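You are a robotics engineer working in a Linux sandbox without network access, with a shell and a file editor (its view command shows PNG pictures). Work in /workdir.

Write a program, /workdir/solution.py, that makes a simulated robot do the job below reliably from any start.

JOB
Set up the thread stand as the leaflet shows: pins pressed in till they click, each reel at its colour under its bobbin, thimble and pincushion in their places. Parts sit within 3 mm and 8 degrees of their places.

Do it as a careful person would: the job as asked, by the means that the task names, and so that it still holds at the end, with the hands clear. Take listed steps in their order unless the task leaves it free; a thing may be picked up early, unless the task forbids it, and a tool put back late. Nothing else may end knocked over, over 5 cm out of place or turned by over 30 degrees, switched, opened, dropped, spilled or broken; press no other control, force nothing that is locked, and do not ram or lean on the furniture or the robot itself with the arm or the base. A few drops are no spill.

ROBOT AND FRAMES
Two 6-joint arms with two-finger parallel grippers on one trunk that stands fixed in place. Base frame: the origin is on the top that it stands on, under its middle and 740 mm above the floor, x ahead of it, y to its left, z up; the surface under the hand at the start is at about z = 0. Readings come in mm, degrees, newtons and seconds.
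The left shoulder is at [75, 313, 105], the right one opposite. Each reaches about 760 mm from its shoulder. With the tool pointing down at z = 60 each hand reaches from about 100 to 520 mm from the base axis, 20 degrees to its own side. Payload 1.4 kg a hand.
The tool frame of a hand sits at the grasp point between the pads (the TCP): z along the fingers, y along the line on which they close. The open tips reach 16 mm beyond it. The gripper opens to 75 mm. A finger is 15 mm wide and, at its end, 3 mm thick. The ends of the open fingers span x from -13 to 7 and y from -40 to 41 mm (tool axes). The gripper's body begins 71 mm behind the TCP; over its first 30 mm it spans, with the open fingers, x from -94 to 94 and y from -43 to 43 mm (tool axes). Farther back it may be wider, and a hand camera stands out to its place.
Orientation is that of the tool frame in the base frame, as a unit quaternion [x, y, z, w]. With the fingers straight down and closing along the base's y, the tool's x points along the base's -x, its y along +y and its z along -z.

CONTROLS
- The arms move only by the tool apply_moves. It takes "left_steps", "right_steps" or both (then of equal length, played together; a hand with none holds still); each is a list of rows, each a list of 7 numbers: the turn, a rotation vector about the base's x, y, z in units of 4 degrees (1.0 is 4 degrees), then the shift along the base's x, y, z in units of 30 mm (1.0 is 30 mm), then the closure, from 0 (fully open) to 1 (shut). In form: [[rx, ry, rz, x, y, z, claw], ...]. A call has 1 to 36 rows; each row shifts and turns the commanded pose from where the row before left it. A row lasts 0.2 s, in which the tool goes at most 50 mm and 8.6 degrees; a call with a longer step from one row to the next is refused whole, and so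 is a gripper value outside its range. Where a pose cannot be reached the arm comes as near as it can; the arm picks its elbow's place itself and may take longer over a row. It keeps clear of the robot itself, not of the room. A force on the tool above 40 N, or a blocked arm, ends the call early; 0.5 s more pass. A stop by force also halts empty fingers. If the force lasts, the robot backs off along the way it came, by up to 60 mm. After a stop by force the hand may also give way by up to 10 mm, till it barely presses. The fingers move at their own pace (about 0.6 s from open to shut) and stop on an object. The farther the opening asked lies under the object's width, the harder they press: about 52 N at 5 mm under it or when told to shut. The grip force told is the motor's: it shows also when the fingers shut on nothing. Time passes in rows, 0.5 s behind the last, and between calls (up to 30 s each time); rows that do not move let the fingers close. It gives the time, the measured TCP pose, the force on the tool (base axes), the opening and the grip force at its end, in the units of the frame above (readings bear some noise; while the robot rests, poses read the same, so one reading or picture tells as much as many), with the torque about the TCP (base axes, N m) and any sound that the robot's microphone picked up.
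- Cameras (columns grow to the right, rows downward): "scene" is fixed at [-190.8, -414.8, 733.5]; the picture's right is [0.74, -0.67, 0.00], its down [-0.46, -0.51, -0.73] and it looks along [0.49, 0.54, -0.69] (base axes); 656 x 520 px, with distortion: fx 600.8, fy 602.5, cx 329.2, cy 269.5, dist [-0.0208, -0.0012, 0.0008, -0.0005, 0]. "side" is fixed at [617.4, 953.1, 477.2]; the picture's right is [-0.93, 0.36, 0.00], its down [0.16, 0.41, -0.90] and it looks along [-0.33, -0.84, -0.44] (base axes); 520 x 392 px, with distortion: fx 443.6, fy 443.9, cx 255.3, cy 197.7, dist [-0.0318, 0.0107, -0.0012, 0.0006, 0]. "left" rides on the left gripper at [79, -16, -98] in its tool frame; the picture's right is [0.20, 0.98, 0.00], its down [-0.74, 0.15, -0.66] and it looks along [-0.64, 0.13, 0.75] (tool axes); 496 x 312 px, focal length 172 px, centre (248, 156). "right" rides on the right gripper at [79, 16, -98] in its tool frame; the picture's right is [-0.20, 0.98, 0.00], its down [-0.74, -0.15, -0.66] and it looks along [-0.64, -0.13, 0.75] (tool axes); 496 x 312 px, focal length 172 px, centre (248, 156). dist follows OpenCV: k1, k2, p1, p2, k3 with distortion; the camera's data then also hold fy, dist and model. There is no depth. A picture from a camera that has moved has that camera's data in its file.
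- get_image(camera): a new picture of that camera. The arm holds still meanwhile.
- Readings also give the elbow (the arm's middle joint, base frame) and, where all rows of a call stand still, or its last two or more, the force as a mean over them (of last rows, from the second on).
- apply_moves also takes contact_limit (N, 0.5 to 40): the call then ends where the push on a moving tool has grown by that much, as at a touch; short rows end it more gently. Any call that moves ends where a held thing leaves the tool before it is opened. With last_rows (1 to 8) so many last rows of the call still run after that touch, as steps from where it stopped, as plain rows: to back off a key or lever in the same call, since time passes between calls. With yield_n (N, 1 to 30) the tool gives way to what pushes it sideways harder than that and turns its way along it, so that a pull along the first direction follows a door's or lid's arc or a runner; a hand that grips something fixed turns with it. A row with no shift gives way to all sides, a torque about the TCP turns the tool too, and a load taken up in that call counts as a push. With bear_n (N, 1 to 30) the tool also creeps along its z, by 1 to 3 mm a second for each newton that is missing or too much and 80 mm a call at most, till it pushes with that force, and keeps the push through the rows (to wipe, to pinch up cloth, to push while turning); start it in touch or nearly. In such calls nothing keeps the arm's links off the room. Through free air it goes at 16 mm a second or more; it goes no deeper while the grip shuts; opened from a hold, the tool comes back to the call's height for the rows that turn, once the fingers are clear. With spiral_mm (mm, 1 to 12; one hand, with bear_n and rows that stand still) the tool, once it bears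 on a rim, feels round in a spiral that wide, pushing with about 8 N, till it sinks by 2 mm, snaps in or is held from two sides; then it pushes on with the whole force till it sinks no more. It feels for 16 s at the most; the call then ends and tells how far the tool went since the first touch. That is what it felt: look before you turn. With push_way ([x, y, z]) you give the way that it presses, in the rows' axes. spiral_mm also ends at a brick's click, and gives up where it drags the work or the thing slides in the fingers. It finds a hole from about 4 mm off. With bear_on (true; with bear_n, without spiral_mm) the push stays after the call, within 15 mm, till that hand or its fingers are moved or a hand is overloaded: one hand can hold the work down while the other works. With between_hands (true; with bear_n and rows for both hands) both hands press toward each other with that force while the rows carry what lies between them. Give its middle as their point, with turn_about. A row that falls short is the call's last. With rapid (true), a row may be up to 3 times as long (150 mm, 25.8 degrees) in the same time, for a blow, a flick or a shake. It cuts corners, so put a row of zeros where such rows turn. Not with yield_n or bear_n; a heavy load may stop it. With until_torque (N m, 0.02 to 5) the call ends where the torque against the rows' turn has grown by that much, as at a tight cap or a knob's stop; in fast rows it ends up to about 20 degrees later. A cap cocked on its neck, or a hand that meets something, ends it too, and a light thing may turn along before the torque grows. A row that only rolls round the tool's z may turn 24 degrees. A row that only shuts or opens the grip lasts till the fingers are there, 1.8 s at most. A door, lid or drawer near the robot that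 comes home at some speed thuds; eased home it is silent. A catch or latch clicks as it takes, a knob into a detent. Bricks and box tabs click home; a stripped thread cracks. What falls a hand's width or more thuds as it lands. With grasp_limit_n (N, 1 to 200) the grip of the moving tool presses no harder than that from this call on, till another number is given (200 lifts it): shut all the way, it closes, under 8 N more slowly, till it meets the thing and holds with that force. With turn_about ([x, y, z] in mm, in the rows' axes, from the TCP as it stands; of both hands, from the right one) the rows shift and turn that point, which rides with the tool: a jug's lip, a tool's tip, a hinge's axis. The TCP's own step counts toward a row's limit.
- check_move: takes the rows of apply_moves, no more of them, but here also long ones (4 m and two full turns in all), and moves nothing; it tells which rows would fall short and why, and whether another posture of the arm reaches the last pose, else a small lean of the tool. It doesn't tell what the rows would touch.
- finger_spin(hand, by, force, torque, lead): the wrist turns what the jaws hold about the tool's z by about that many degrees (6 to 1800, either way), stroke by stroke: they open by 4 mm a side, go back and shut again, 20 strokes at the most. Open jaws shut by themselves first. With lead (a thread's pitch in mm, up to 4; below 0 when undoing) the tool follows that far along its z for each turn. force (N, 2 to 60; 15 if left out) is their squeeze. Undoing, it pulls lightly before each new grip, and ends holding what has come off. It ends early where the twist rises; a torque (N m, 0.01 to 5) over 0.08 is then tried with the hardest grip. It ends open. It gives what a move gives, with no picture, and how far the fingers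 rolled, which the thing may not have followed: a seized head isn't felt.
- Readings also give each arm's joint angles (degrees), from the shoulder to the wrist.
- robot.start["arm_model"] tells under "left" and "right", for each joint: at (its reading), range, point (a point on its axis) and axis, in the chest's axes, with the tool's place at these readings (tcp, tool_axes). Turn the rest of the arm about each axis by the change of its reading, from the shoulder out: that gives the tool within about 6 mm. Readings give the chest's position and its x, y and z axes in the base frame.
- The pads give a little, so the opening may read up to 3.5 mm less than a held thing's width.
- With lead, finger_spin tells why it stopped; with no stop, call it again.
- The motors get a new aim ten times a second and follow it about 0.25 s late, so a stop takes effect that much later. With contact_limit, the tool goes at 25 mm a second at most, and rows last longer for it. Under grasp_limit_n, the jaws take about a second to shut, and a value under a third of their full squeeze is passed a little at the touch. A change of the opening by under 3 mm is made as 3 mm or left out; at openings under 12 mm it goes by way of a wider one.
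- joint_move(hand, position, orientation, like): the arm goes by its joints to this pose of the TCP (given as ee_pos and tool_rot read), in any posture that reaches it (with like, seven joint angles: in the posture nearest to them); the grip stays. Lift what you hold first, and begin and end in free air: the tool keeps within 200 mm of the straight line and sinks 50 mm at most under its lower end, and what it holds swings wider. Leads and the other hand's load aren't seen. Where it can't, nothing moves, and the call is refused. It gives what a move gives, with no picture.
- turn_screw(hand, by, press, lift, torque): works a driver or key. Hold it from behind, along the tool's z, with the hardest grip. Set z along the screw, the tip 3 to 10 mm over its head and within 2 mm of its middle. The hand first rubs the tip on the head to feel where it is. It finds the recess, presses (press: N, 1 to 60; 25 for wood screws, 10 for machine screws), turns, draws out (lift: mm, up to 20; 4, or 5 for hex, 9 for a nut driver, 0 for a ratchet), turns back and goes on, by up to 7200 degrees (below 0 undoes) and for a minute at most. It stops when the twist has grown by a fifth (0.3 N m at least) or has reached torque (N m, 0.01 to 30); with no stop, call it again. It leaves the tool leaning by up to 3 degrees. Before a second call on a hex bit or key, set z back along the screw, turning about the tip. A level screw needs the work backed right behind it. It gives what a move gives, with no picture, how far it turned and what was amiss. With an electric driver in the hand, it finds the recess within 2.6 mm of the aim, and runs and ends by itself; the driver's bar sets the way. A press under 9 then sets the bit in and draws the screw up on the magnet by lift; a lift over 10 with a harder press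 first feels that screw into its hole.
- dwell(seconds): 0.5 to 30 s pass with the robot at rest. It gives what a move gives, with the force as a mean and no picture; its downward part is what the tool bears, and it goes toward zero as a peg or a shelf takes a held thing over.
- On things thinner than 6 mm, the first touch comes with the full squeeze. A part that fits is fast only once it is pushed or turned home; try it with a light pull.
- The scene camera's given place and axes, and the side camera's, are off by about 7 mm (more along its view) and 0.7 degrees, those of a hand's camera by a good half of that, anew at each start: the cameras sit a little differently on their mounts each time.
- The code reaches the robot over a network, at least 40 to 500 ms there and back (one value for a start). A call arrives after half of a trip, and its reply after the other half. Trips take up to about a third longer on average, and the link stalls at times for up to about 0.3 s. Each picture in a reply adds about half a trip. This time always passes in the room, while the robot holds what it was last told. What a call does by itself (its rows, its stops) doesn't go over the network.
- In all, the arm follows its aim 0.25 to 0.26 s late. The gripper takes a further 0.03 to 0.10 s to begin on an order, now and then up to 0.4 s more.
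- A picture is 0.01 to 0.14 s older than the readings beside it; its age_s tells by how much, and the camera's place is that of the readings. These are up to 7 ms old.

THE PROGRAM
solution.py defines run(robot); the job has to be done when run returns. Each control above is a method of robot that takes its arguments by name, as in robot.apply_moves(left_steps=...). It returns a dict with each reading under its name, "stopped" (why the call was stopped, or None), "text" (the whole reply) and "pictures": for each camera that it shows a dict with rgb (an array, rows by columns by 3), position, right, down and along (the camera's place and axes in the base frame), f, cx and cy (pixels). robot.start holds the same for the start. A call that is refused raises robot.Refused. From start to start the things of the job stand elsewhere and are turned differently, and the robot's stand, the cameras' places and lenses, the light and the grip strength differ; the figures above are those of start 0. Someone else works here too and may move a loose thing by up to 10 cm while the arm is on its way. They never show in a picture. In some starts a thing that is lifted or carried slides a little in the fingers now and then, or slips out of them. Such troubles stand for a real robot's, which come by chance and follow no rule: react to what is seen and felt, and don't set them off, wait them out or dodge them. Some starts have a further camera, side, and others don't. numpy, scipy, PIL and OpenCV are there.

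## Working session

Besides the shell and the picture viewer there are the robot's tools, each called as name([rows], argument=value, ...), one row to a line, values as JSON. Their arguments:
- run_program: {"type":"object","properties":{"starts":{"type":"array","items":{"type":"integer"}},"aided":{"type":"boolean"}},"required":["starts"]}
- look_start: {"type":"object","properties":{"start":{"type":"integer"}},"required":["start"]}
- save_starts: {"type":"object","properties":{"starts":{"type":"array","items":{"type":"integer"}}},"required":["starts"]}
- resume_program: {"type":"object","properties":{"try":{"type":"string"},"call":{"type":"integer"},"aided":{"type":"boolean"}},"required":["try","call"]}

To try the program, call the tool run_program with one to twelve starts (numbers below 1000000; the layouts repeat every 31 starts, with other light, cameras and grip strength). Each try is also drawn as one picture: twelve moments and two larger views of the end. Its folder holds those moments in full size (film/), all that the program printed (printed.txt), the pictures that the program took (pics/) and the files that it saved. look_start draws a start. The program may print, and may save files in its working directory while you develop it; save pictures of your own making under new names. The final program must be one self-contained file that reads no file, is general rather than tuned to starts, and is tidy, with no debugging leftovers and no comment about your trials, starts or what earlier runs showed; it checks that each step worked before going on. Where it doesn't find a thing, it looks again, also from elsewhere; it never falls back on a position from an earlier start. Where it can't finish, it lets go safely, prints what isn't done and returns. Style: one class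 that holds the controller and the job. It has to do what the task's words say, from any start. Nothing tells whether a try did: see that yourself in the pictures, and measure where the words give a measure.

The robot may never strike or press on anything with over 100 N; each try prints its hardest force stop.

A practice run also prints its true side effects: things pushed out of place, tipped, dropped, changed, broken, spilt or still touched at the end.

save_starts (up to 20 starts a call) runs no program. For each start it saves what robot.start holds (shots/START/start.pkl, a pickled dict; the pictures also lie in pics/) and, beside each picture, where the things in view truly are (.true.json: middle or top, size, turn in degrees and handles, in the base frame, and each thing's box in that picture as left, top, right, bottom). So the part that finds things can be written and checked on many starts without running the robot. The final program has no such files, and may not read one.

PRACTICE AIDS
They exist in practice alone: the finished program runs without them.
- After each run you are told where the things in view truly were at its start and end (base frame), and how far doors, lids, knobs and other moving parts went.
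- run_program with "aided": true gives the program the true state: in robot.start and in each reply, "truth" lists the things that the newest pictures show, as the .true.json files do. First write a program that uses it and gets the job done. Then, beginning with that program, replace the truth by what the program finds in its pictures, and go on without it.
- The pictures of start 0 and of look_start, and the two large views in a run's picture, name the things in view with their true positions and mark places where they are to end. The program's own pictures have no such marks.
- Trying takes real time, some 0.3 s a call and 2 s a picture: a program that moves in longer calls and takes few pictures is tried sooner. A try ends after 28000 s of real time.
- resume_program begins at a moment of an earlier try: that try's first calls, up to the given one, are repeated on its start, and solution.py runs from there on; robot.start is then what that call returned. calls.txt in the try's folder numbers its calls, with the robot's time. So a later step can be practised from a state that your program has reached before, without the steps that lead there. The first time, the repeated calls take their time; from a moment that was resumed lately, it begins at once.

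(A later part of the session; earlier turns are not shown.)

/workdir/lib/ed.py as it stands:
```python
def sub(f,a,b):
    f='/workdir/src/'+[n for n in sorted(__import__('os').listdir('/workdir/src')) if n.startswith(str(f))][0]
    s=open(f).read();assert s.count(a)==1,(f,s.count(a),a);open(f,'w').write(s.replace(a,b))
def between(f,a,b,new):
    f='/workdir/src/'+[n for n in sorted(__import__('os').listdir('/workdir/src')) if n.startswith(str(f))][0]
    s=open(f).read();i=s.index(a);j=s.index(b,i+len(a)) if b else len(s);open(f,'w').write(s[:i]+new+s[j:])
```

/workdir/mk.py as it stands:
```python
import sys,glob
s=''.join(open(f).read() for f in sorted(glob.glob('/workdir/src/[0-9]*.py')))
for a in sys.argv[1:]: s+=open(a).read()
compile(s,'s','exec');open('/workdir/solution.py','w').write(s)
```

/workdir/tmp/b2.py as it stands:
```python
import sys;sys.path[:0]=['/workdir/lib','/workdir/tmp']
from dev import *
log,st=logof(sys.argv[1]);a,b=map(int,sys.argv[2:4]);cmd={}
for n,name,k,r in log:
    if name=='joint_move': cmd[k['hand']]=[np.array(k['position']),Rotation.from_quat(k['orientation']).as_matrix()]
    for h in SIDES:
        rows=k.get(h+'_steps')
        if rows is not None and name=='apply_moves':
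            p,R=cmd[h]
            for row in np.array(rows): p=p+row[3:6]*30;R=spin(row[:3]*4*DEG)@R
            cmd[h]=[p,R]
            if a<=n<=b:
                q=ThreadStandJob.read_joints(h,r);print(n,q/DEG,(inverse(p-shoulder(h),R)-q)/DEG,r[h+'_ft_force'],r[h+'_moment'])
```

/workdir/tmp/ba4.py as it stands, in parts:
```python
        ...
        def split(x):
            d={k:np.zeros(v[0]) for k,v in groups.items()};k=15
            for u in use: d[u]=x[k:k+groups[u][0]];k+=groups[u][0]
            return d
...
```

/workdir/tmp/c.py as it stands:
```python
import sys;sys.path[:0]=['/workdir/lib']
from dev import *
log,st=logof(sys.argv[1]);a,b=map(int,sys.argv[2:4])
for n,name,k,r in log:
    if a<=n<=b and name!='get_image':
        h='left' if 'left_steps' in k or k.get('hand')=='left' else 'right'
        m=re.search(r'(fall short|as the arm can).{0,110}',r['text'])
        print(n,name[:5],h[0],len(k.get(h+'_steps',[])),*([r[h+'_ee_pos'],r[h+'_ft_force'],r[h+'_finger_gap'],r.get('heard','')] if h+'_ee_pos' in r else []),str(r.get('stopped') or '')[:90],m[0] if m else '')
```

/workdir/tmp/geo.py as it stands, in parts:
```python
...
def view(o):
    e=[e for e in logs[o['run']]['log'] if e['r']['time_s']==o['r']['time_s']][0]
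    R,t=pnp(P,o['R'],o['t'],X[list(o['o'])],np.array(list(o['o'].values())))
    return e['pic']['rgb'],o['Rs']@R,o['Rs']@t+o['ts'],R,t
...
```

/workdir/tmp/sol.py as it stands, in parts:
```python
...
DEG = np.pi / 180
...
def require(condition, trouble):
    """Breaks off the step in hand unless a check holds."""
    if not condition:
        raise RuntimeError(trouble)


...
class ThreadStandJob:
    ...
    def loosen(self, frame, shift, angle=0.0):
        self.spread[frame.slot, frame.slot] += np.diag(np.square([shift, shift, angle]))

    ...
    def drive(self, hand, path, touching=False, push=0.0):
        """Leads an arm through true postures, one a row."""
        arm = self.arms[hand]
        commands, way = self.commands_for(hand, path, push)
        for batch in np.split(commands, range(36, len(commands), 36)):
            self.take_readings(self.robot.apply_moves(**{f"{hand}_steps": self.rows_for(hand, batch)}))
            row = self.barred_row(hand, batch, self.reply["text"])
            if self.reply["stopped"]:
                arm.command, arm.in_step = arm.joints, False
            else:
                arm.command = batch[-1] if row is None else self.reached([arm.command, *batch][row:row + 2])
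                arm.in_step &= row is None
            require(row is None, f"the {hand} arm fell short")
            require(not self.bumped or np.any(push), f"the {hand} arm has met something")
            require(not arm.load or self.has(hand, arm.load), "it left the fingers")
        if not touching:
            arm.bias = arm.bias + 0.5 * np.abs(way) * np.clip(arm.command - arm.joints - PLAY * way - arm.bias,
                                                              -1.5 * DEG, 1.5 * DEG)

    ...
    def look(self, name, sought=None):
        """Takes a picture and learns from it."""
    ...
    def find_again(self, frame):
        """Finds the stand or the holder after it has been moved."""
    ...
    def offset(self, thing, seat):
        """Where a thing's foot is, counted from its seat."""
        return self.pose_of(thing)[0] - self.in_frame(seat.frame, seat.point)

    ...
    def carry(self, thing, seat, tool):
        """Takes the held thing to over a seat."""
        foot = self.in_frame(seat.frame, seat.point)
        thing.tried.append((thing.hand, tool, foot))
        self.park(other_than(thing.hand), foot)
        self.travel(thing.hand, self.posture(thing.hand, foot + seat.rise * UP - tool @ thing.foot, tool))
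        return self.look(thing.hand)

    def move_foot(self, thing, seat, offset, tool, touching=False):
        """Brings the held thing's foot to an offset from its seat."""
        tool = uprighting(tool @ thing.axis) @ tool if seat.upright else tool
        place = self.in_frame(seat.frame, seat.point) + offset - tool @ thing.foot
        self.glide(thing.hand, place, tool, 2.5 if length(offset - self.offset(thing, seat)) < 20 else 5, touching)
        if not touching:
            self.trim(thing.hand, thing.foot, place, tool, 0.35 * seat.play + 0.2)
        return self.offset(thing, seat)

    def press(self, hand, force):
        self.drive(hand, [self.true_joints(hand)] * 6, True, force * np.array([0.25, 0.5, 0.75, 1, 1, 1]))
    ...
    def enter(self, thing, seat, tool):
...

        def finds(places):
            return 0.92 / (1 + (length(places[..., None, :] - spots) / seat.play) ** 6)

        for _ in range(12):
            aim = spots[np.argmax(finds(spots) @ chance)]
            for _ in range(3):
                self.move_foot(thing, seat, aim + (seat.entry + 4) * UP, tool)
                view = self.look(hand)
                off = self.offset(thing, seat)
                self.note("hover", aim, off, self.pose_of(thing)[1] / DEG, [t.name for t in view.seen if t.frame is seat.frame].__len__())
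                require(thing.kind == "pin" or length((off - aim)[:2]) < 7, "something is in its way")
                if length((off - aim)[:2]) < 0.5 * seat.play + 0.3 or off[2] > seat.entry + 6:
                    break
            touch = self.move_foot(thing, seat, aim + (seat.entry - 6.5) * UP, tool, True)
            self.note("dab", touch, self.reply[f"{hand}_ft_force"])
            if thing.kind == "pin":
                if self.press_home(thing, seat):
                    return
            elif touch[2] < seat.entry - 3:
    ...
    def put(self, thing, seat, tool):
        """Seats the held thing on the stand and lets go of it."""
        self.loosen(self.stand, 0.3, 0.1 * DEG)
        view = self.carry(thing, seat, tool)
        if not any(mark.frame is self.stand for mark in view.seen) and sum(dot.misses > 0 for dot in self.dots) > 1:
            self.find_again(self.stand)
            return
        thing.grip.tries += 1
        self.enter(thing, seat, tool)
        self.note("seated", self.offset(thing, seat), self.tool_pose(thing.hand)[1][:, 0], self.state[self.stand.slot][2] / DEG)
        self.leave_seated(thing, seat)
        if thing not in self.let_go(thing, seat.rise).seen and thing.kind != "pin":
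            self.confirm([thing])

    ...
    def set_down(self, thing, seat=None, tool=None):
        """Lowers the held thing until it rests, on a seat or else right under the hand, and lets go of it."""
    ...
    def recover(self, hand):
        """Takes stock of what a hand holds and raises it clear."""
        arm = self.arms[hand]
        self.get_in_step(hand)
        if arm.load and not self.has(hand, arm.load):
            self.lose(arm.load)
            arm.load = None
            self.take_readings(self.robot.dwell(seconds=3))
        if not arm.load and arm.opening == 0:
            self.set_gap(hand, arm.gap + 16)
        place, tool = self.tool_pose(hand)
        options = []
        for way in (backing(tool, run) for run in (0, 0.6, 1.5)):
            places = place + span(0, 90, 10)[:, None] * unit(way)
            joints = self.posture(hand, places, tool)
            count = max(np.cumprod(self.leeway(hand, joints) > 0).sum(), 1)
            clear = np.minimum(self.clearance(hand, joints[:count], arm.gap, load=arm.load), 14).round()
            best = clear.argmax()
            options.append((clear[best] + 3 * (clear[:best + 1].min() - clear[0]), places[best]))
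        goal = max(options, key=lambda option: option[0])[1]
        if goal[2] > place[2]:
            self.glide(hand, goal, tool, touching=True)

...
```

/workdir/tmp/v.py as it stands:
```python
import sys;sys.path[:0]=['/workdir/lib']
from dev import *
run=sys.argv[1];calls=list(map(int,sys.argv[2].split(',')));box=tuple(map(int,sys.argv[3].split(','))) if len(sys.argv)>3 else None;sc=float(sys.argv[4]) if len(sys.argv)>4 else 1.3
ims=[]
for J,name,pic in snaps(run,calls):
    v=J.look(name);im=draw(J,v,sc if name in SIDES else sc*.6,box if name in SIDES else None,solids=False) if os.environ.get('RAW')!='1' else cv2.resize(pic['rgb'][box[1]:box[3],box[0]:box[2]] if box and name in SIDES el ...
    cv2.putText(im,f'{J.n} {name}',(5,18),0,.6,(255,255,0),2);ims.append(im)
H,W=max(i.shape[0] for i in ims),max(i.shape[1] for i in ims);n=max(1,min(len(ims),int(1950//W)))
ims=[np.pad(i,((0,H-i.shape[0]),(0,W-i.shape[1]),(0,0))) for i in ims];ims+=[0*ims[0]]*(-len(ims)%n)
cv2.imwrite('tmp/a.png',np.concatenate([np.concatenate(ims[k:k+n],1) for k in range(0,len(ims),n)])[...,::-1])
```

View /workdir/tmp/a.png

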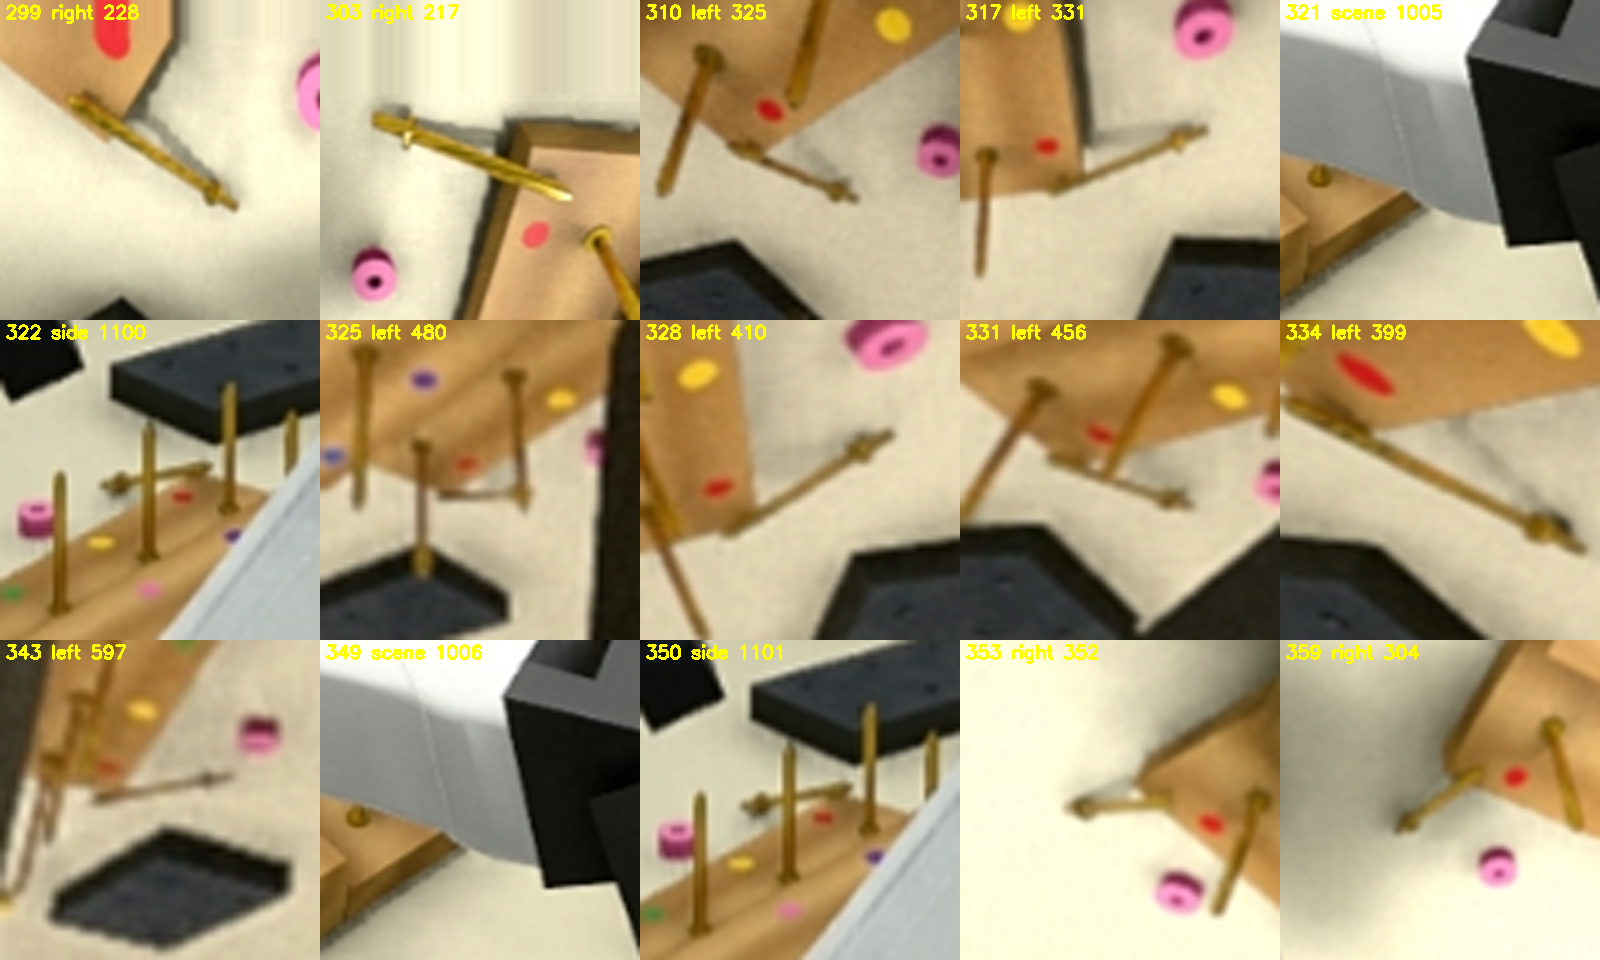

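```bash
cd /workdir && awk -F'[# ]' '$2>=505 && $2<=560' runs/029_start104/notes.txt | cut -c1-150 | head -50; grep -E "plan|TROUBLE|seated|slid|placed" runs/029_start104/notes.txt | awk -F'[# ]' '$2>=500' | cut -c1-130
```

```text
#505 take 15.50 0 [ 0.49 -0.27  2.42]
#508 take 0 0 [ 0.34 -0.26 -1.74]
#510 take 0 0 [-0.47 -0.48 -1.21]
#511 shut 19.00
#513 load [-0.36  1.82  0.21 -0.42  0.59 -0.05] 0.77653337
#513 stance 0.00 [-0.89  0.12 -0.44] [ 0.43 -0.06 -0.9 ]
#517 load [-0.05  1.57 -0.12 -0.71  0.21  0.1 ] 0.8026181
#521 load [ 0.44  1.44 -0.71 -0.63  0.58 -0.01] 0.78182346
#521 hover [0. 0. 0.] [-0.84  0.03 25.46] [ 0.29  0.21 57.29] 9
#522 dab [ 0.66 -0.02 18.85] [-0.1, 0.1, 4.4]
#527 load [ 0.4   1.52 -0.65 -0.7   0.58  0.02] 0.7560881
#527 hover [-0.8  0.   0. ] [-0.25 -0.67 25.55] [ 0.07 -0.04 57.3 ] 9
#528 dab [ 0.88 -1.08 19.25] [-0.6, -0.9, 4.3]
#531 load [ 0.35  1.68 -0.6  -0.69  0.58 -0.  ] 0.7896076
#531 hover [-1.2  0.4  0. ] [-0.84  0.48 26.67] [-0.46  0.11 57.29] 9
#532 dab [ 0.74  0.32 19.11] [-0.8, 0.0, 4.7]
#536 load [ 0.44  1.56 -0.79 -0.54  0.62 -0.1 ] 0.7521247
#536 hover [-1.6  0.4  0. ] [-1.15  0.14 25.17] [ 0.07  0.42 57.29] 9
#537 dab [-0.14  0.76 18.98] [-1.1, 0.6, 4.2]
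#543 load [ 0.63  1.41 -0.94 -0.71  0.66  0.11] 0.7190119
#543 hover [-2.  -0.8  0. ] [-2.05 -0.29 25.12] [-0.17 -0.84 57.29] 9
#544 dab [-0.19 -0.18 18.99] [-1.5, -0.1, 6.2]
#547 load [ 0.34  1.69 -0.68 -0.68  0.51 -0.05] 0.6920747
#547 hover [-2.4 -0.8  0. ] [-1.19 -0.28 26.08] [-0.18  0.25 57.29] 9
#551 load [ 0.6   1.28 -0.95 -0.7   0.86  0.12] 0.7306629
#551 hover [-2.4 -0.8  0. ] [-2.36 -1.48 25.9 ] [ 0.51 -0.31 57.29] 9
#552 dab [-1.8  -1.47 19.65] [1.3, 0.0, 2.6]
#560 load [ 0.41  1.64 -0.69 -0.69  0.35 -0.03] 0.6992558
#560 hover [-2.4  2.   0. ] [-0.77  2.76 25.92] [-0.51  0.61 57.29] 9
#595 TROUBLE it does not go in None snap
#675 TROUBLE it does not go in None snap
#690 placed yellow bobbin True 0
#693 plan yellow bobbin 0.50 left [ 0.02  0.08 -1.  ] [0. 0. 1.] 37 [329.25 419.57   0.  ] [0. 0. 1.]
#719 seated [1.36 2.16 0.16] [-0.61  0.79 -0.09] 186.56
#722 placed yellow bobbin True 0
#726 plan green bobbin 0.09 left [ 0.14 -0.11 -0.98] [0. 0. 1.] 37 [107.24 165.3    0.  ] [0. 0. 1.]
#747 seated [ 1.12 -1.05 -1.21] [-0.98  0.13 -0.17] 186.68
#750 placed green bobbin True 0
#753 plan blue bobbin 0.00 left [ 0.07 -0.16 -0.98] [0. 0. 1.] 37 [165.83  32.44   0.  ] [0. 0. 1.]
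#790 slid [ 0.34  1.1  20.54] [-0.18 -0.   -0.98] [ 0.25  1.18 20.64] [-0.21  0.05 -0.98] 0.43453747 0.6808906
#828 slid [ 0.24  1.05 20.92] [-0.22  0.06 -0.97] [ 2.13  1.84 29.3 ] [-0.25 -0.01 -0.97] 0.30660173 0.74447227
#837 TROUBLE it went down beside its seat None snap
#894 TROUBLE it went down beside its seat None snap
#909 placed blue bobbin True 0
#912 plan blue bobbin 0.72 left [ 0.07  0.25 -0.97] [0. 0. 1.] 37 [327.75 419.33   0.  ] [0. 0. 1.]
#932 seated [ 2.05  1.09 -0.44] [-0.37  0.89 -0.28] 186.63
#935 placed blue bobbin True 0
#940 plan purple bobbin 2.25 left [-0.07 -0.05 -1.  ] [0. 0. 1.] 37 [69.97 25.96  0.  ] [0. 0. 1.]
#963 seated [-0.65 -0.61  0.11] [-0.13 -0.99  0.08] 186.66
#966 placed purple bobbin True 0
#970 plan pink bobbin 0.00 left [ 0.11 -0.14 -0.98] [0. 0. 1.] 37 [286.64  13.94   0.  ] [0. 0. 1.]
#973 plan pink bobbin 0.00 left [ 0.09 -0.15 -0.98] [0. 0. 1.] 37 [221.27   0.34   0.  ] [0. 0. 1.]
#1066 TROUBLE it does not go in None snap
#1093 seated [ 1.71 -3.37  1.03] [-0.26  0.95 -0.15] 186.48
#1096 placed pink bobbin True 0
#1099 plan the thimble 0.05 left [ 0.11  0.14 -0.98] [0. 0. 1.] 34 [206.64 492.73   0.  ] [0. 0. 1.]
#1116 seated [-2.18 -1.43 -0.72] [-0.99 -0.   -0.16] 186.50
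#1119 placed the thimble True 0
#1125 plan the pincushion 6.70 left [ 0.02 -0.17 -0.98] [0. 0. 1.] 57 [ 92.51 443.41   0.  ] [0. 0. 1.]
#1148 seated [-1.75 -0.31  0.43] [-0.49  0.85  0.18] 186.40
#1151 placed the pincushion True 0
```

```bash
cd /workdir && python tmp/v.py 029_104 517,521,527,551 150,40,350,200 4.8
```

```text
(no output)
```

View /workdir/tmp/a.png

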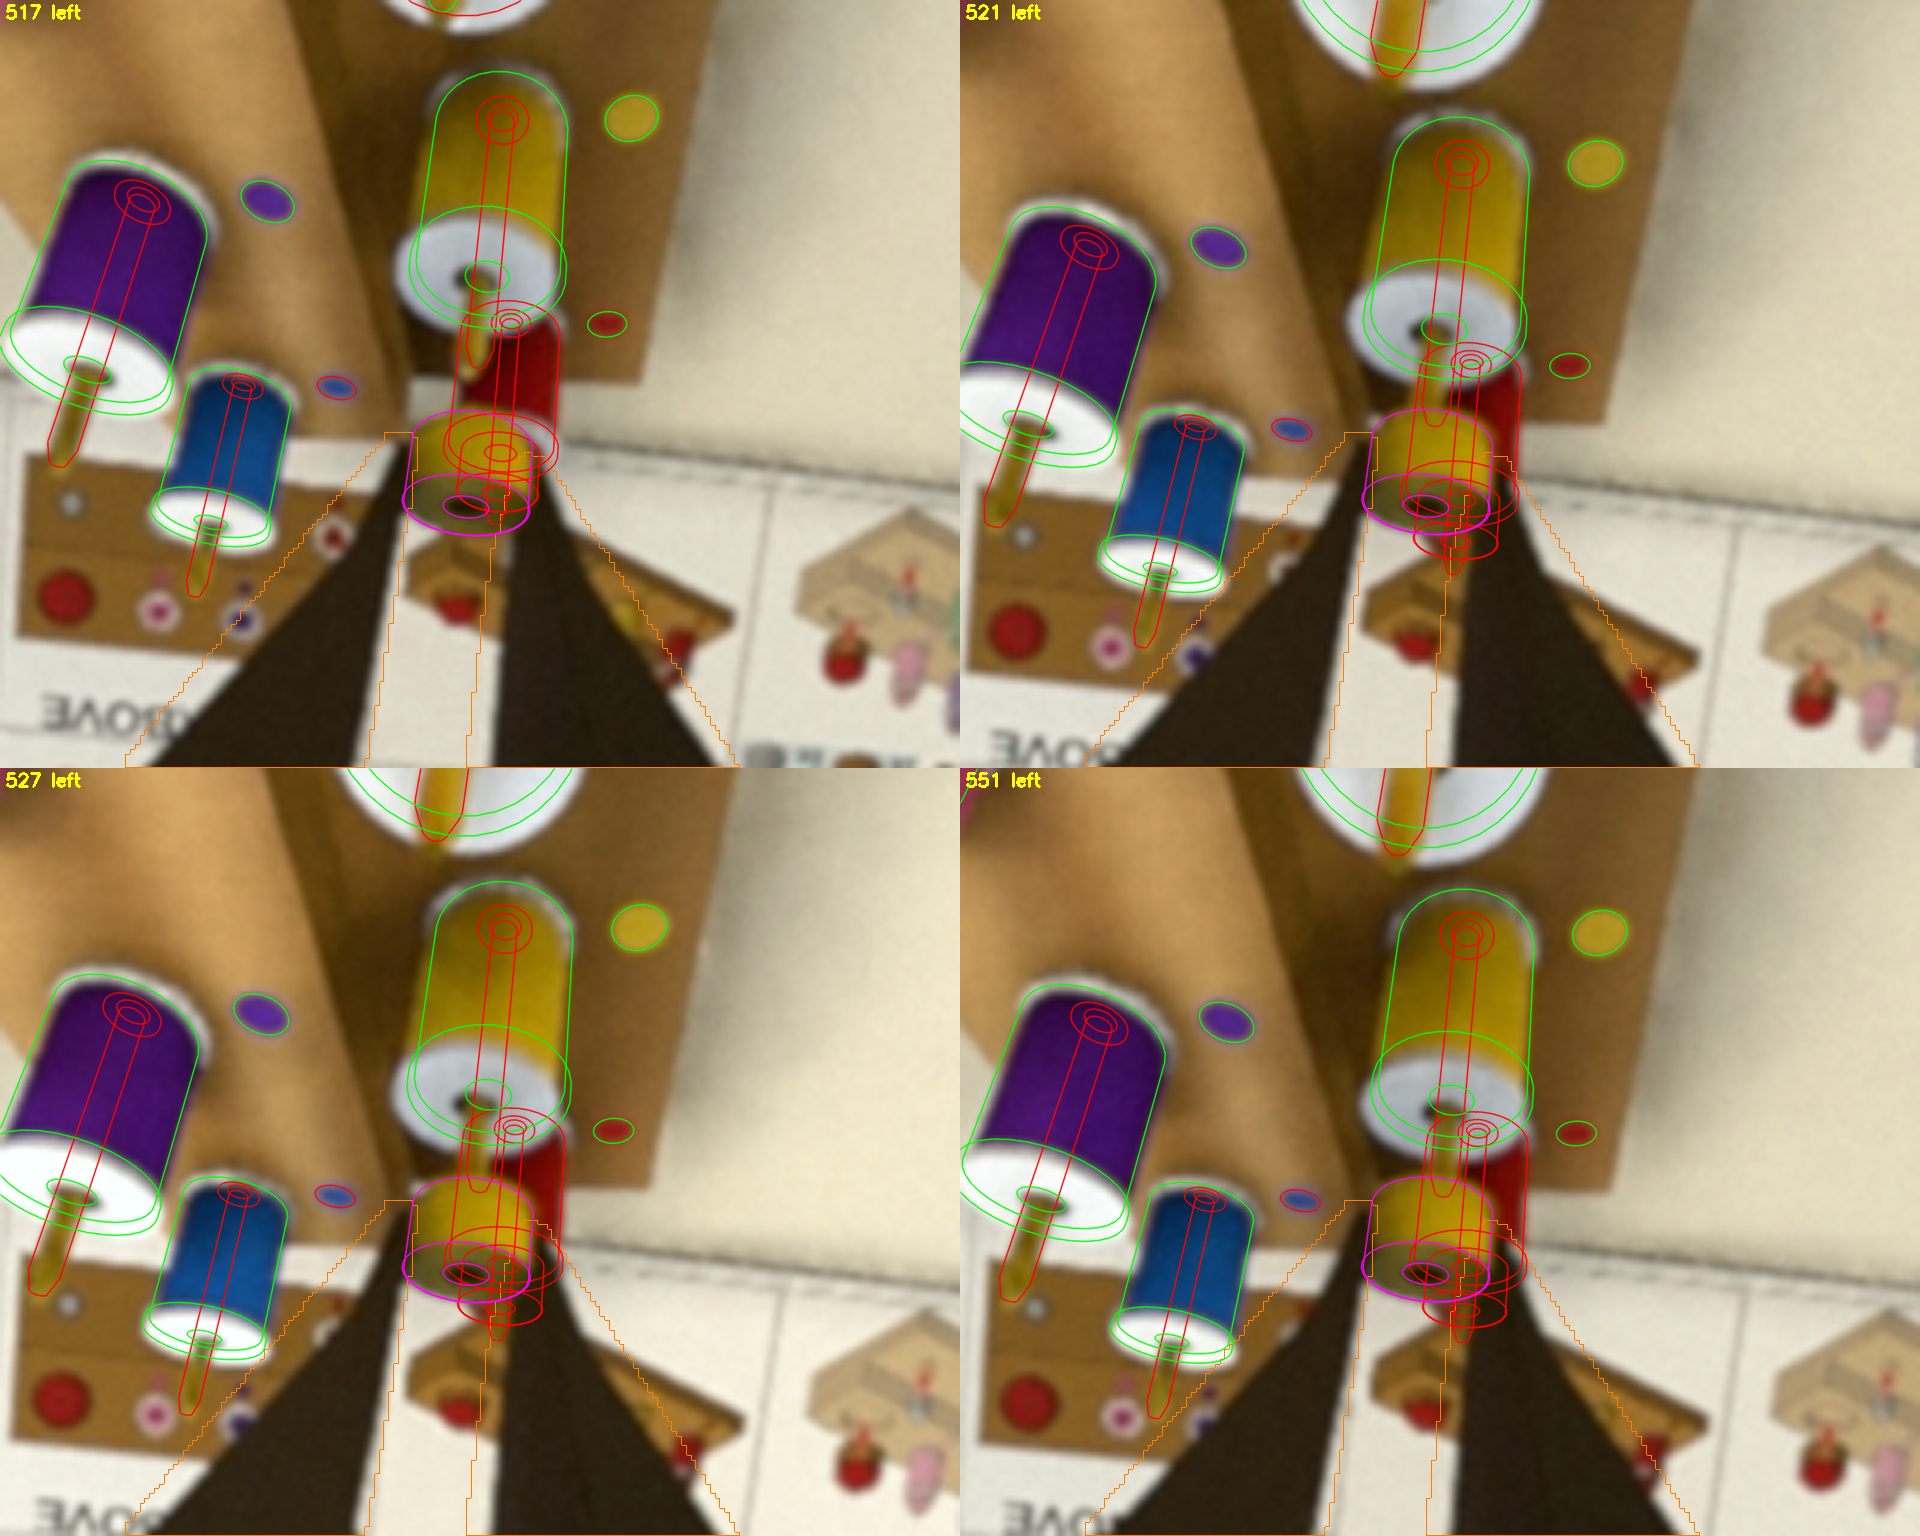

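```bash
cd /workdir && cat > tmp/b8.py <<'E'
import sys,re,glob,numpy as np
for f in sorted(glob.glob('/workdir/runs/%s*/notes.txt'%sys.argv[1])):
    cur=None;print(f.split('/')[-2])
    def flush():
        if cur and len(cur[1])>=int(sys.argv[2]): print('  ',cur[0],' '.join(cur[1]))
    for l in open(f):
        w=l.split()
        if len(w)<2: continue
        if w[1]=='plan': flush();cur=[w[0]+' '+w[2]+w[3],[]]
        v=[float(a) for a in re.findall(r'-?\d+\.?\d*',l)[1:]]
        if w[1]=='dab': cur[1].append('(%.1f %.1f|%.1f %.0fN)'%(*v[:3],v[5]))
        if w[1] in('TROUBLE','slid','seated'): cur[1].append(w[1][:4])
    flush()
E
python tmp/b8.py 029 4 | cut -c1-900
```

```text
029_start100
029_start101
   #547 greenbobbin (-1.2 -0.8|18.2 4N) (-0.5 0.2|18.9 3N) (1.2 0.7|18.3 4N) (-0.3 -1.9|18.4 4N) (-1.4 4.0|18.7 5N) (2.0 -1.1|14.5 1N) seat
   #614 bluebobbin (0.7 -0.2|19.8 4N) (-0.8 -1.7|19.0 5N) (0.3 0.8|19.1 5N) (-2.5 0.6|19.0 6N) (3.3 -0.3|16.6 0N) seat
029_start103
029_start104
   #498 yellowbobbin (0.7 -0.0|18.9 4N) (0.9 -1.1|19.2 4N) (0.7 0.3|19.1 5N) (-0.1 0.8|19.0 4N) (-0.2 -0.2|19.0 6N) (-1.8 -1.5|19.6 3N) (-1.2 1.3|18.9 4N) (5.8 2.9|19.1 4N) (4.6 2.2|19.2 5N) (4.2 2.9|19.5 4N) (2.9 -3.4|19.2 3N) (0.8 4.7|19.1 2N) TROU (0.1 -0.0|19.8 5N) (0.1 -0.6|19.4 4N) (-1.1 1.6|19.4 5N) (2.2 0.1|19.2 5N) (-2.5 -0.4|19.4 6N) (-0.1 -2.9|19.8 4N) (1.3 2.5|20.1 4N) (5.9 -1.5|20.1 7N) (3.0 -3.6|19.8 5N) (-0.3 3.8|18.9 7N) (-1.7 -3.0|19.1 5N) (-3.1 1.2|19.1 3N) TROU
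   #693 yellowbobbin (0.6 -0.9|20.1 4N) (-0.5 0.6|20.0 4N) (1.6 2.1|16.2 1N) seat
   #753 bluebobbin (1.2 -0.2|18.7 1N) (-2.0 0.2|18.5 4N) slid (-0.0 1.9|18.5 3N) (-0.4 -1.7|18.7 3N) (1.4 0.4|18.3 2N) (1.4 -3.3|18.8 3N) (-1.4 -3.1|18.6 3N) (-3.1 3.3|18.0 3N) slid (3.9 3.7|18.5 3N) (5.0 -1.7|17.8 5N) TROU (-1.2 -0.5|18.3 3N) (0.5 1.4|17.8 3N) (1.8 0.9|18.1 4N) (-0.2 -2.0|17.7 2N) (-1.6 2.1|18.1 1N) (3.2 -0.9|17.6 2N) (-0.3 -1.5|17.4 5N) (-5.6 1.5|14.5 0N) TROU
   #973 pinkbobbin (0.0 -0.6|18.6 4N) (-0.2 1.2|18.6 5N) (0.1 -0.7|18.7 6N) (0.4 0.5|18.9 3N) (-4.0 -1.2|18.5 4N) (2.7 0.0|18.6 6N) (-2.2 0.9|19.0 3N) (-0.2 -3.1|19.1 3N) (0.6 3.9|19.0 4N) (1.5 -2.3|19.1 3N) (3.2 2.2|19.1 2N) (-3.3 5.1|18.7 2N) TROU (0.3 -0.4|18.8 6N) (1.3 1.7|19.2 6N) (-1.2 0.4|19.2 4N) (1.3 -1.9|17.7 0N) seat
029_start105
   #279 pin6 TROU TROU TROU TROU TROU TROU TROU TROU TROU TROU TROU TROU
029_start95
   #215 pin5 (-0.1 1.5|15.5 6N) (0.3 0.7|15.4 6N) (-0.5 -0.8|12.1 2N) seat
029_start97
   #306 pin6 (-0.1 -2.0|13.6 5N) (0.8 -0.5|9.2 2N) TROU (0.7 0.3|13.7 5N) (-0.3 -1.1|14.1 4N) (-0.8 0.8|14.0 4N) (2.6 -1.6|13.7 3N) (0.4 1.4|13.8 4N) (-1.5 -0.1|13.7 8N) (1.7 -0.9|14.1 7N) (0.5 -2.1|14.0 8N) (2.5 2.3|13.7 9N) (-0.7 4.1|14.2 8N) (-1.8 -1.3|14.0 7N) (-2.1 0.7|14.2 10N) TROU (4.4 0.4|13.7 10N) (-0.8 0.6|13.7 10N) (1.9 -0.8|13.7 4N) (0.7 0.1|14.0 7N) (-1.1 -1.3|13.6 6N) (0.6 2.8|14.1 9N) (0.1 -2.4|14.4 6N) (0.1 1.1|14.0 9N) (-2.6 1.5|13.6 10N) (2.5 1.2|13.3 6N) (-2.3 -0.2|13.8 5N) (0.9 -0.8|13.5 7N) TROU (0.2 -0.3|9.3 5N) TROU (0.3 -0.5|9.0 4N) seat
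029_start98
   #343 greenreel slid (2.7 -1.0|60.7 1N) (0.4 0.7|55.9 1N) seat
   #557 greenbobbin (0.7 2.2|20.3 1N) (1.3 0.9|20.2 1N) (1.6 1.0|19.9 1N) (2.6 0.9|21.2 3N) (0.9 2.2|20.8 1N) (0.5 2.7|21.0 2N) (1.1 1.8|20.8 1N) (0.4 0.8|20.4 2N) (2.0 1.2|20.8 2N) (-0.1 -0.4|20.8 1N) (1.0 0.8|20.5 2N) (0.1 1.2|20.6 2N) TROU (0.8 3.1|20.5 3N) (1.7 1.4|20.2 3N) (-0.3 0.5|20.0 2N) (0.1 -1.4|20.6 1N) (-4.5 0.6|17.0 -0N) seat
```

```bash
cd /workdir && awk -F'[# ]' '$2>=306 && $2<=385' runs/029_start97/notes.txt | grep -v " load " | cut -c1-150; python tmp/c.py 029_97 330 362 | cut -c1-200
```

```text
#306 plan pin 6 1.00 left [ 0.41 -0.41 -0.82] [0. 0. 1.] 21 [ 418.77 -118.96    8.  ] [0. 0. 1.]
#312 take 39 0 [1.72 0.06 0.44]
#318 take 0 0 [ 0.25 -0.41  1.99]
#324 take 0 0 [-0.35  0.21 -0.24]
#325 shut 3.80
#327 stance 0.00 [-0.76  0.32 -0.57] [ 0.52 -0.22 -0.82]
#339 hover [0. 0. 0.] [ 0.41 -0.46 19.49] [ 0.53  0.57 57.29] 4
#340 dab [-0.06 -2.02 13.58] [0.4, 0.9, 5.4]
#341 press 16 [-3.53  0.99  9.75] [-0.3, 0.5, 16.8] 
#351 hover [0.  0.4 0. ] [-0.26  0.43 16.44] [-0.12 -0.45 57.29] 5
#352 dab [ 0.8  -0.45  9.19] [0.3, -1.2, 2.4]
#353 press 16 [-2.9   2.47 -0.36] [2.9, -0.7, 11.5] 
#354 TROUBLE the left arm fell short None snap
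#356 stance 0.70 [-0.76 -0.32 -0.56] [ 0.52  0.21 -0.83]
#362 hover [0. 0. 0.] [-0.41 -0.34 17.18] [ 0.13  0.34 57.29] 0
#363 dab [ 0.66  0.29 13.74] [-1.1, -0.8, 4.7]
#364 press 16 [-2.67  2.72 10.63] [-1.0, 0.1, 16.0] 
#374 hover [-0.8 -0.4  0. ] [-0.52 -0.88 18.71] [ 0.16 -0.13 57.3 ] 0
#375 dab [-0.35 -1.08 14.06] [-1.5, -1.2, 4.2]
#376 press 16 [-3.78  0.99 10.94] [0.1, -0.4, 16.9] 
#380 hover [-0.8  0.8  0. ] [-0.29  0.91 17.74] [-0.03 -0.18 57.3 ] 0
#381 dab [-0.76  0.75 13.97] [-0.8, -0.4, 4.2]
#382 press 16 [-4.27  2.68 10.8 ] [-1.1, -0.3, 16.8] 
330 apply l 6 [289.8, 216.4, 136.4] [0.1, -0.7, 1.2] 4.0   
332 apply l 6 [287.4, 217.8, 108.9] [0.5, -0.1, 0.5] 4.0   
333 apply l 2 [287.6, 216.6, 106.6] [-1.3, -0.6, -1.3] 4.0   
334 apply l 2 [289.2, 215.4, 111.3] [0.2, 0.1, 0.0] 4.0   
335 apply l 2 [289.7, 216.0, 109.8] [-0.4, -0.9, 0.0] 4.0   
336 apply l 2 [288.7, 216.8, 110.5] [0.3, -0.6, -0.2] 4.0   
337 apply l 2 [288.2, 216.2, 107.4] [-0.5, -0.8, 0.7] 4.0   
338 apply l 2 [288.1, 216.2, 110.1] [0.6, -0.7, 0.2] 4.0   
340 apply l 5 [286.9, 214.6, 104.0] [0.4, 0.9, 5.4] 4.0   
341 apply l 6 [284.6, 216.7, 100.6] [-0.3, 0.5, 16.8] 4.0   
342 apply l 5 [287.4, 213.9, 104.3] [0.8, -0.1, 0.2] 4.0   
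343 apply l 3 [287.9, 214.4, 106.5] [-0.7, 0.3, -0.8] 4.0   
344 apply l 2 [287.9, 215.5, 109.6] [-0.4, 0.4, -0.2] 4.0   
345 apply l 2 [288.3, 217.5, 109.5] [1.5, -0.2, 0.3] 4.0   
346 apply l 2 [288.4, 217.5, 106.3] [0.6, 0.0, 0.5] 4.0   
347 apply l 2 [287.8, 217.2, 109.3] [0.1, 0.4, 0.7] 4.2   
348 apply l 2 [287.8, 218.6, 106.8] [-1.0, -1.4, -0.4] 4.2   
349 apply l 2 [286.8, 216.3, 109.8] [0.1, -0.4, -0.3] 4.2   
350 apply l 2 [287.0, 216.4, 107.4] [-0.3, -0.2, 0.7] 4.2   
352 apply l 4 [288.5, 217.0, 100.0] [0.3, -1.2, 2.4] 4.2   
353 apply l 6 [286.7, 218.8, 91.0] [2.9, -0.7, 11.5] 4.2   
354 apply l 7 [287.3, 218.6, 86.9] [1.4, 0.0, 13.5] 4.2 snap  as the arm can: row 5 (row 5: the arm would meet the robot's body; short by 23.0 mm and 5.0 degrees)
355 joint l 0 [289.3, 216.1, 90.7] [-2.6, 1.8, 3.2] 4.2   
356 apply l 7 [274.0, 224.2, 105.8] [-0.4, 0.9, -8.6] 4.2   
357 check l 26  
358 apply l 26 [284.4, 219.6, 132.2] [-0.1, 0.8, -1.2] 4.2 pop  
360 apply l 5 [286.3, 217.6, 112.6] [0.9, 1.2, -0.4] 4.2   
361 apply l 2 [287.7, 218.9, 110.2] [-0.3, -0.3, 0.7] 4.2   
```

```bash
cd /workdir && awk -F'[# ]' '($2>=557 && $2<=600) || ($2>=654 && $2<=705)' runs/029_start98/notes.txt | cut -c1-130; python tmp/b2.py 029_98 575 590 | cut -c1-170; python tmp/b2.py 029_97 352 354 | cut -c1-170
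```

```text
#557 plan green bobbin 2.91 right [-0.43  0.56 -0.71] [0. 0. 1.] 37 [136.46 243.83  -0.  ] [0. 0. 1.]
#560 take 15.50 0 [-0.82  1.93 -0.88]
#564 take 0 0 [-1.55  1.43  0.58]
#567 take 0 0 [-0.54  1.17 -0.03]
#568 shut 19.80
#570 load [ 0.02 -1.2  -0.48  0.16 -0.57  0.13] 0.77384293
#570 stance 0.00 [-0.44 -0.57 -0.7 ] [ 0.42  0.55 -0.72]
#574 load [-0.37 -1.1  -0.02  0.41 -1.93 -0.05] 0.8075462
#577 load [-0.38 -0.5   0.08  0.04 -0.62  0.09] 0.5993034
#577 hover [0. 0. 0.] [-0.01  1.77 24.94] [ 1.91  1.35 57.25] 9
#581 load [-0.65 -0.3   0.34  0.12 -0.51 -0.04] 0.6559013
#581 hover [0. 0. 0.] [-0.78  1.19 25.71] [-0.39  0.21 57.29] 8
#588 load [-0.39 -0.1   0.11  0.06 -0.67 -0.07] 0.7205349
#588 hover [0. 0. 0.] [-0.13  0.59 26.42] [-0.63 -0.02 57.29] 8
#589 dab [ 0.68  2.24 20.3 ] [0.4, 0.6, 1.3]
#596 load [-0.3   0.18  0.1   0.22 -0.84 -0.33] 0.7392295
#596 hover [ 0.  -0.4  0. ] [ 0.29 -0.08 26.13] [-0.59 -0.34 57.29] 8
#597 dab [ 1.3   0.91 20.23] [-1.1, -0.5, 1.0]
#654 TROUBLE it does not go in None snap
#655 stance 0.82 [-0.71 -0.09 -0.7 ] [ 0.69  0.1  -0.72]
#658 load [-1.01  0.07  0.43  0.13 -0.09 -0.13] 0.77762145
#660 load [-0.9   0.07  0.36  0.17 -0.1  -0.22] 0.8372712
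#660 hover [0. 0. 0.] [-0.23  0.25 26.91] [-0.05  0.35 57.29] 7
#661 dab [ 0.84  3.11 20.51] [-0.6, 1.2, 3.3]
#667 load [-0.9   0.09  0.41  0.31 -0.28 -0.36] 0.7922773
#667 hover [0. 0. 0.] [ 0.45  0.07 24.72] [-0.27 -0.38 57.29] 7
#668 dab [ 1.7   1.38 20.22] [-0.6, -0.6, 2.9]
#672 load [-0.79  0.14  0.27  0.33 -0.26 -0.38] 0.7892423
#672 hover [-0.4 -0.4  0. ] [-0.65 -0.84 24.57] [ 0.03 -0.12 57.3 ] 7
#673 dab [-0.34  0.53 20.04] [-0.5, 0.1, 1.9]
#677 load [-0.86  0.15  0.33  0.37 -0.09 -0.38] 0.79801553
#677 hover [ 0.  -1.2  0. ] [-0.39 -0.9  24.94] [ 0.15  0.05 57.3 ] 7
#678 dab [ 0.15 -1.43 20.57] [0.0, 1.6, 1.0]
#682 load [-0.93 -0.11  0.36  0.24 -0.61 -0.2 ] 0.73321074
#682 hover [-2.  0.  0.] [-0.93 -0.62 26.43] [-0.8  -1.16 57.28] 7
#683 dab [-4.51  0.61 16.99] [-0.4, -2.2, -0.3]
#684 down [-5.22  0.69  3.7 ] [0.1, 1.2, -0.2]
#684 seated [-5.22  0.69  3.7 ] [-0.71 -0.09 -0.7 ] 317.00
#687 placed green bobbin True 0
#694 plan blue bobbin 0.00 left [ 0.02 -0.17 -0.98] [0. 0. 1.] 37 [130.61 -38.81   0.  ] [0. 0. 1.]
#697 take 15.50 0 [-0.38 -0.45 -0.2 ]
#699 take 0 0 [ 0.09 -1.16 -0.68]
#700 shut 19.10
#702 load [-0.57  0.33 -0.19  0.11 -0.26 -0.11] 0.91940606
#702 stance 0.00 [-0.95  0.26 -0.17] [ 0.16 -0.04 -0.99]
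#705 load [-0.78  0.23 -0.12  0.02  0.01 -0.08] 0.9093304
575 [ 49.76  23.14  -2.18 -57.98   1.69   4.13] [-0.09  0.2   0.08  0.35  0.41 -0.27] [-1.5, -1.3, -0.5] [0.01, -0.06, -0.02]
576 [ 49.65  23.23  -2.23 -57.52   1.97   4.11] [ 0.02  0.1   0.13  0.35  0.13 -0.26] [-0.7, -0.7, -0.4] [-0.01, -0.01, -0.01]
578 [ 49.93  21.57   1.8  -61.59   1.4    4.06] [ 0.38 -1.37  0.76 -0.53 -0.54 -0.2 ] [0.4, 0.6, -0.1] [0.01, 0.0, 0.03]
579 [ 50.13  21.02   2.19 -62.     1.36   4.03] [ 0.36 -1.01  0.34 -0.19 -0.4  -0.17] [0.7, -0.1, -0.5] [-0.04, 0.01, 0.02]
580 [ 50.18  20.98   2.21 -62.3    1.35   4.84] [ 0.3  -0.97  0.33 -0.23 -0.4   0.48] [1.3, 0.7, 0.6] [-0.01, 0.02, 0.01]
582 [ 49.9   21.     2.18 -62.33   1.17   4.06] [-0.18 -0.99  0.35 -0.2  -0.21 -0.21] [0.6, 0.8, 0.2] [0.02, -0.01, 0.0]
583 [ 49.69  21.01   2.19 -61.78   1.32   4.13] [-0.14 -1.    0.34  0.09 -0.36 -0.28] [-0.2, 1.1, 0.2] [0.02, 0.02, -0.02]
584 [ 49.67  21.     2.2  -62.37   1.06   3.83] [-0.12 -0.99  0.33 -0.31 -0.1  -0.22] [1.1, 1.9, -0.4] [-0.04, 0.02, 0.02]
585 [ 50.    20.92   2.31 -61.96   1.04   3.82] [ 0.26 -0.91  0.22  0.11 -0.08 -0.22] [-0.3, -1.1, -0.4] [-0.02, 0.01, 0.01]
586 [ 50.14  20.86   2.38 -62.44   0.98   3.3 ] [ 0.12 -0.85  0.15 -0.43 -0.03 -0.19] [0.8, 1.0, -0.6] [-0.03, 0.0, 0.0]
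587 [ 50.17  20.9    2.3  -62.47   1.02   4.6 ] [ 0.08 -0.89  0.23 -0.4  -0.07  0.46] [0.1, 0.4, -0.6] [0.05, 0.03, -0.04]
589 [ 49.91  21.08   3.81 -64.79   1.14   4.39] [-0.18  0.66  0.67  0.12  0.46 -0.39] [0.4, 0.6, 1.3] [-0.04, 0.0, -0.01]
590 [ 49.9   21.49   1.38 -62.02   1.17   4.06] [-0.17  0.26 -0.49  0.77  0.37 -0.22] [-1.4, -0.6, -1.0] [-0.01, -0.03, -0.01]
352 [-19.37 -24.99  42.04 -47.22  -2.    -4.27] [-0.    0.92  0.52  0.22 -0.23  0.21] [0.3, -1.2, 2.4] [0.02, 0.04, 0.03]
353 [-19.41 -23.38  42.52 -47.22  -1.58  -4.33] [ 0.03  2.13  3.71 10.24  0.42  0.26] [2.9, -0.7, 11.5] [-0.07, -0.17, -0.03]
354 [-19.47 -22.48  42.73 -47.67  -1.49  -4.3 ] [ 0.09  3.84  5.35 13.08  0.74  0.22] [1.4, 0.0, 13.5] [-0.04, -0.12, -0.02]
```

```bash
cd /workdir && for f in runs/*/notes.txt; do n=$(grep -c "left the tool\|left the fingers" $f); s=$(grep -c " slid " $f); p=$(grep -c " shut " $f); echo "$(echo $f | cut -d/ -f2 | sed 's/_start/_/'):$p/$n/$s"; done | tr '\n' ' '; grep -h -B3 "left the tool\|left the fingers" runs/*/notes.txt | grep -v "load" | cut -c1-110 | head -40
```

```text
010_9:2/0/0 011_9:12/0/0 012_9:0/0/0 013_0:0/0/0 013_12:0/0/0 013_9:0/0/0 014_1:20/1/2 014_2:20/0/0 014_3:6/0/0 014_4:1/0/0 014_6:2/0/6 014_7:4/0/0 014_8:6/0/0 014_9:19/0/1 015_3:0/0/0 015_31:0/0/0 015_36:0/0/0 015_4:0/0/0 015_40:0/0/0 015_44:0/0/0 015_48:0/0/0 015_51:0/0/0 016_31:19/0/0 016_36:19/0/0 016_40:19/0/0 016_44:19/0/0 016_48:20/1/0 016_51:13/0/0 017_0:0/0/0 017_1:0/0/0 018_0:0/0/0 019_0:0/0/0 019_1:0/0/0 020_62:20/0/0 020_67:19/0/1 020_71:20/0/0 020_75:20/0/0 020_82:19/1/0 020_87:19/0/0 022_42:1/0/0 022_67:2/0/0 022_71:2/0/0 022_79:0/0/0 022_82:2/1/0 022_87:0/0/0 023_0:0/0/0 024_71:2/0/0 024_79:1/0/0 024_82:3/0/0 024_87:0/0/0 025_71:1/0/0 025_82:1/0/0 025_87:0/0/0 026_82:1/0/0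 026_87:1/0/0 027_100:16/0/0 027_94:20/0/0 027_95:13/0/0 027_96:20/0/0 027_97:13/0/0 027_99:20/0/1 028_100:0/0/0 029_100:20/0/0 029_101:20/0/0 029_103:20/0/0 029_104:22/0/2 029_105:18/1/1 029_95:20/0/0 029_97:20/0/0 029_98:20/0/3 #718 shut 16.70
#720 carry 0.38 [-0.95  0.27 -0.17] [ 0.17 -0.04 -0.99]
#721 TROUBLE the left arm was stopped stopped in row 11 (left hand): the held thing left the tool; the command
--
#504 take 15.50 0 [ 0.46 -0.52  0.85]
#508 take 0 0 [0.23 1.27 0.43]
#509 shut 19.30
#510 TROUBLE the right arm was stopped stopped in row 9 (right hand): the held thing left the tool; the comman
--
#440 shut 28.80
#442 stance 0.02 [-0.91  0.38 -0.18] [ 0.16 -0.08 -0.98]
#444 TROUBLE the left arm was stopped stopped in row 5 (left hand): the held thing left the tool; the commande
--
#102 shut 19.20
#104 stance 0.67 [-0.78  0.6   0.18] [-0.14  0.11 -0.98]
#106 TROUBLE the left arm was stopped stopped in row 5 (left hand): the held thing left the tool; the commande
--
#286 shut 4.00
#288 stance 0.00 [-0.49 -0.85 -0.17] [ 0.08  0.16 -0.98]
#290 TROUBLE the right arm has met something stopped in row 10 (right hand): the held thing left the tool; the
```

```bash
cd /workdir && head -c 600 shots/0/pics/000_left.true.json; echo; PYTHONPATH=lib python - <<'E'
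from ed import *
sub(4,'''            require(row is None, f"the {hand} arm fell short")
            require(not self.bumped or np.any(push), f"the {hand} arm has met something")
''','''            if not np.any(push):
                require(row is None, f"the {hand} arm fell short")
                require(not self.bumped, f"the {hand} arm has met something")
''')
sub(6,'''for run in (0, 0.6, 1.5)):''','''for run in ((0,) if arm.load else (0, 0.6, 1.5))):''')
between(5,'''        view = self.carry(thing, seat, tool)
        if not any(mark''','''        thing.grip.tries += 1''','''        self.carry(thing, seat, tool)
''')
sub(5,'''                require(thing.kind == "pin" or length''','''                if not any(mark.frame is self.stand for mark in view.seen):
                    self.stand_lost = True
                    require(False, "the stand is not where it was seen")
                require(thing.kind == "pin" or length''')
E
grep -n "stand_lost\|def advance" src/*.py; python - <<'E'
import glob,re,collections
c=collections.Counter()
for f in glob.glob('/workdir/runs/02[079]*/notes.txt'):
    for l in open(f):
        if ' hover ' in l: c[int(l.split()[-1])]+=1
print(sorted(c.items()))
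E
```

```text
{"time_s": 0.0, "things": [{"name": "thread stand", "centre": [313.0, 216.0, 24.0], "size": [270.0, 147.0, 48.0], "yaw": 174.0, "tilt": 0, "foot_top_z": [0.0, 48.0], "box": [0, 0, 102, 192]}, {"name": "red cotton reel", "centre": [500.0, 475.0, 21.0], "size": [30.0, 29.0, 42.0], "yaw": 40.0, "tilt": 0, "foot_top_z": [0.0, 42.0], "box": [204, 200, 222, 227]}, {"name": "red wound bobbin", "centre": [24.0, -76.0, 6.0], "size": [21.0, 20.0, 12.0], "yaw": -153.0, "tilt": 0, "foot_top_z": [0.0, 12.0]}, {"name": "yellow cotton reel", "centre": [248.0, 429.0, 21.0], "size": [30.0, 29.0, 42.0], "yaw": 
src/5_job.py:273:                    self.stand_lost = True
src/6_work.py:92:    def advance(self, seat):
[(0, 13), (1, 14), (2, 7), (3, 11), (4, 25), (5, 59), (6, 91), (7, 83), (8, 138), (9, 81), (10, 46), (11, 42), (12, 17), (13, 6), (14, 2), (15, 3), (16, 3)]
```

```bash
cd /workdir && PYTHONPATH=lib python - <<'E'
from ed import *
sub(5,'''                if not any(mark.frame is self.stand for mark in view.seen):
                    self.stand_lost = True
                    require(False, "the stand is not where it was seen")
''','')
sub(5,'''                view = self.look(hand)
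                off = self.offset(thing, seat)''','''                view = self.check_stand(hand)
                off = self.offset(thing, seat)''')
sub(5,'''        self.carry(thing, seat, tool)
        thing.grip.tries += 1''','''        self.carry(thing, seat, tool)
        self.check_stand(thing.hand)
        thing.grip.tries += 1''')
sub(5,'''tool @ thing.foot, tool))
        return self.look(thing.hand)
''','''tool @ thing.foot, tool))

    def check_stand(self, hand):
        """Looks at the stand from close by. If it is not where it was, finds it anew and breaks off."""
        for doubt in (0, 15):
            self.loosen(self.stand, doubt, 0.5 * doubt * DEG)
            view = self.look(hand)
            if sum(mark.frame is self.stand for mark in view.seen) > 1:
                return view
        self.recover(hand)
        self.find_again(self.stand)
        raise RuntimeError("the stand has been moved")
''')
sub(5,'''        self.carry(thing, seat, tool)
        self.set_down(''','''        self.carry(thing, seat, tool)
        self.look(thing.hand)
        self.set_down(''')
E
python mk.py src/dev.py
```

```text
(no output)
```

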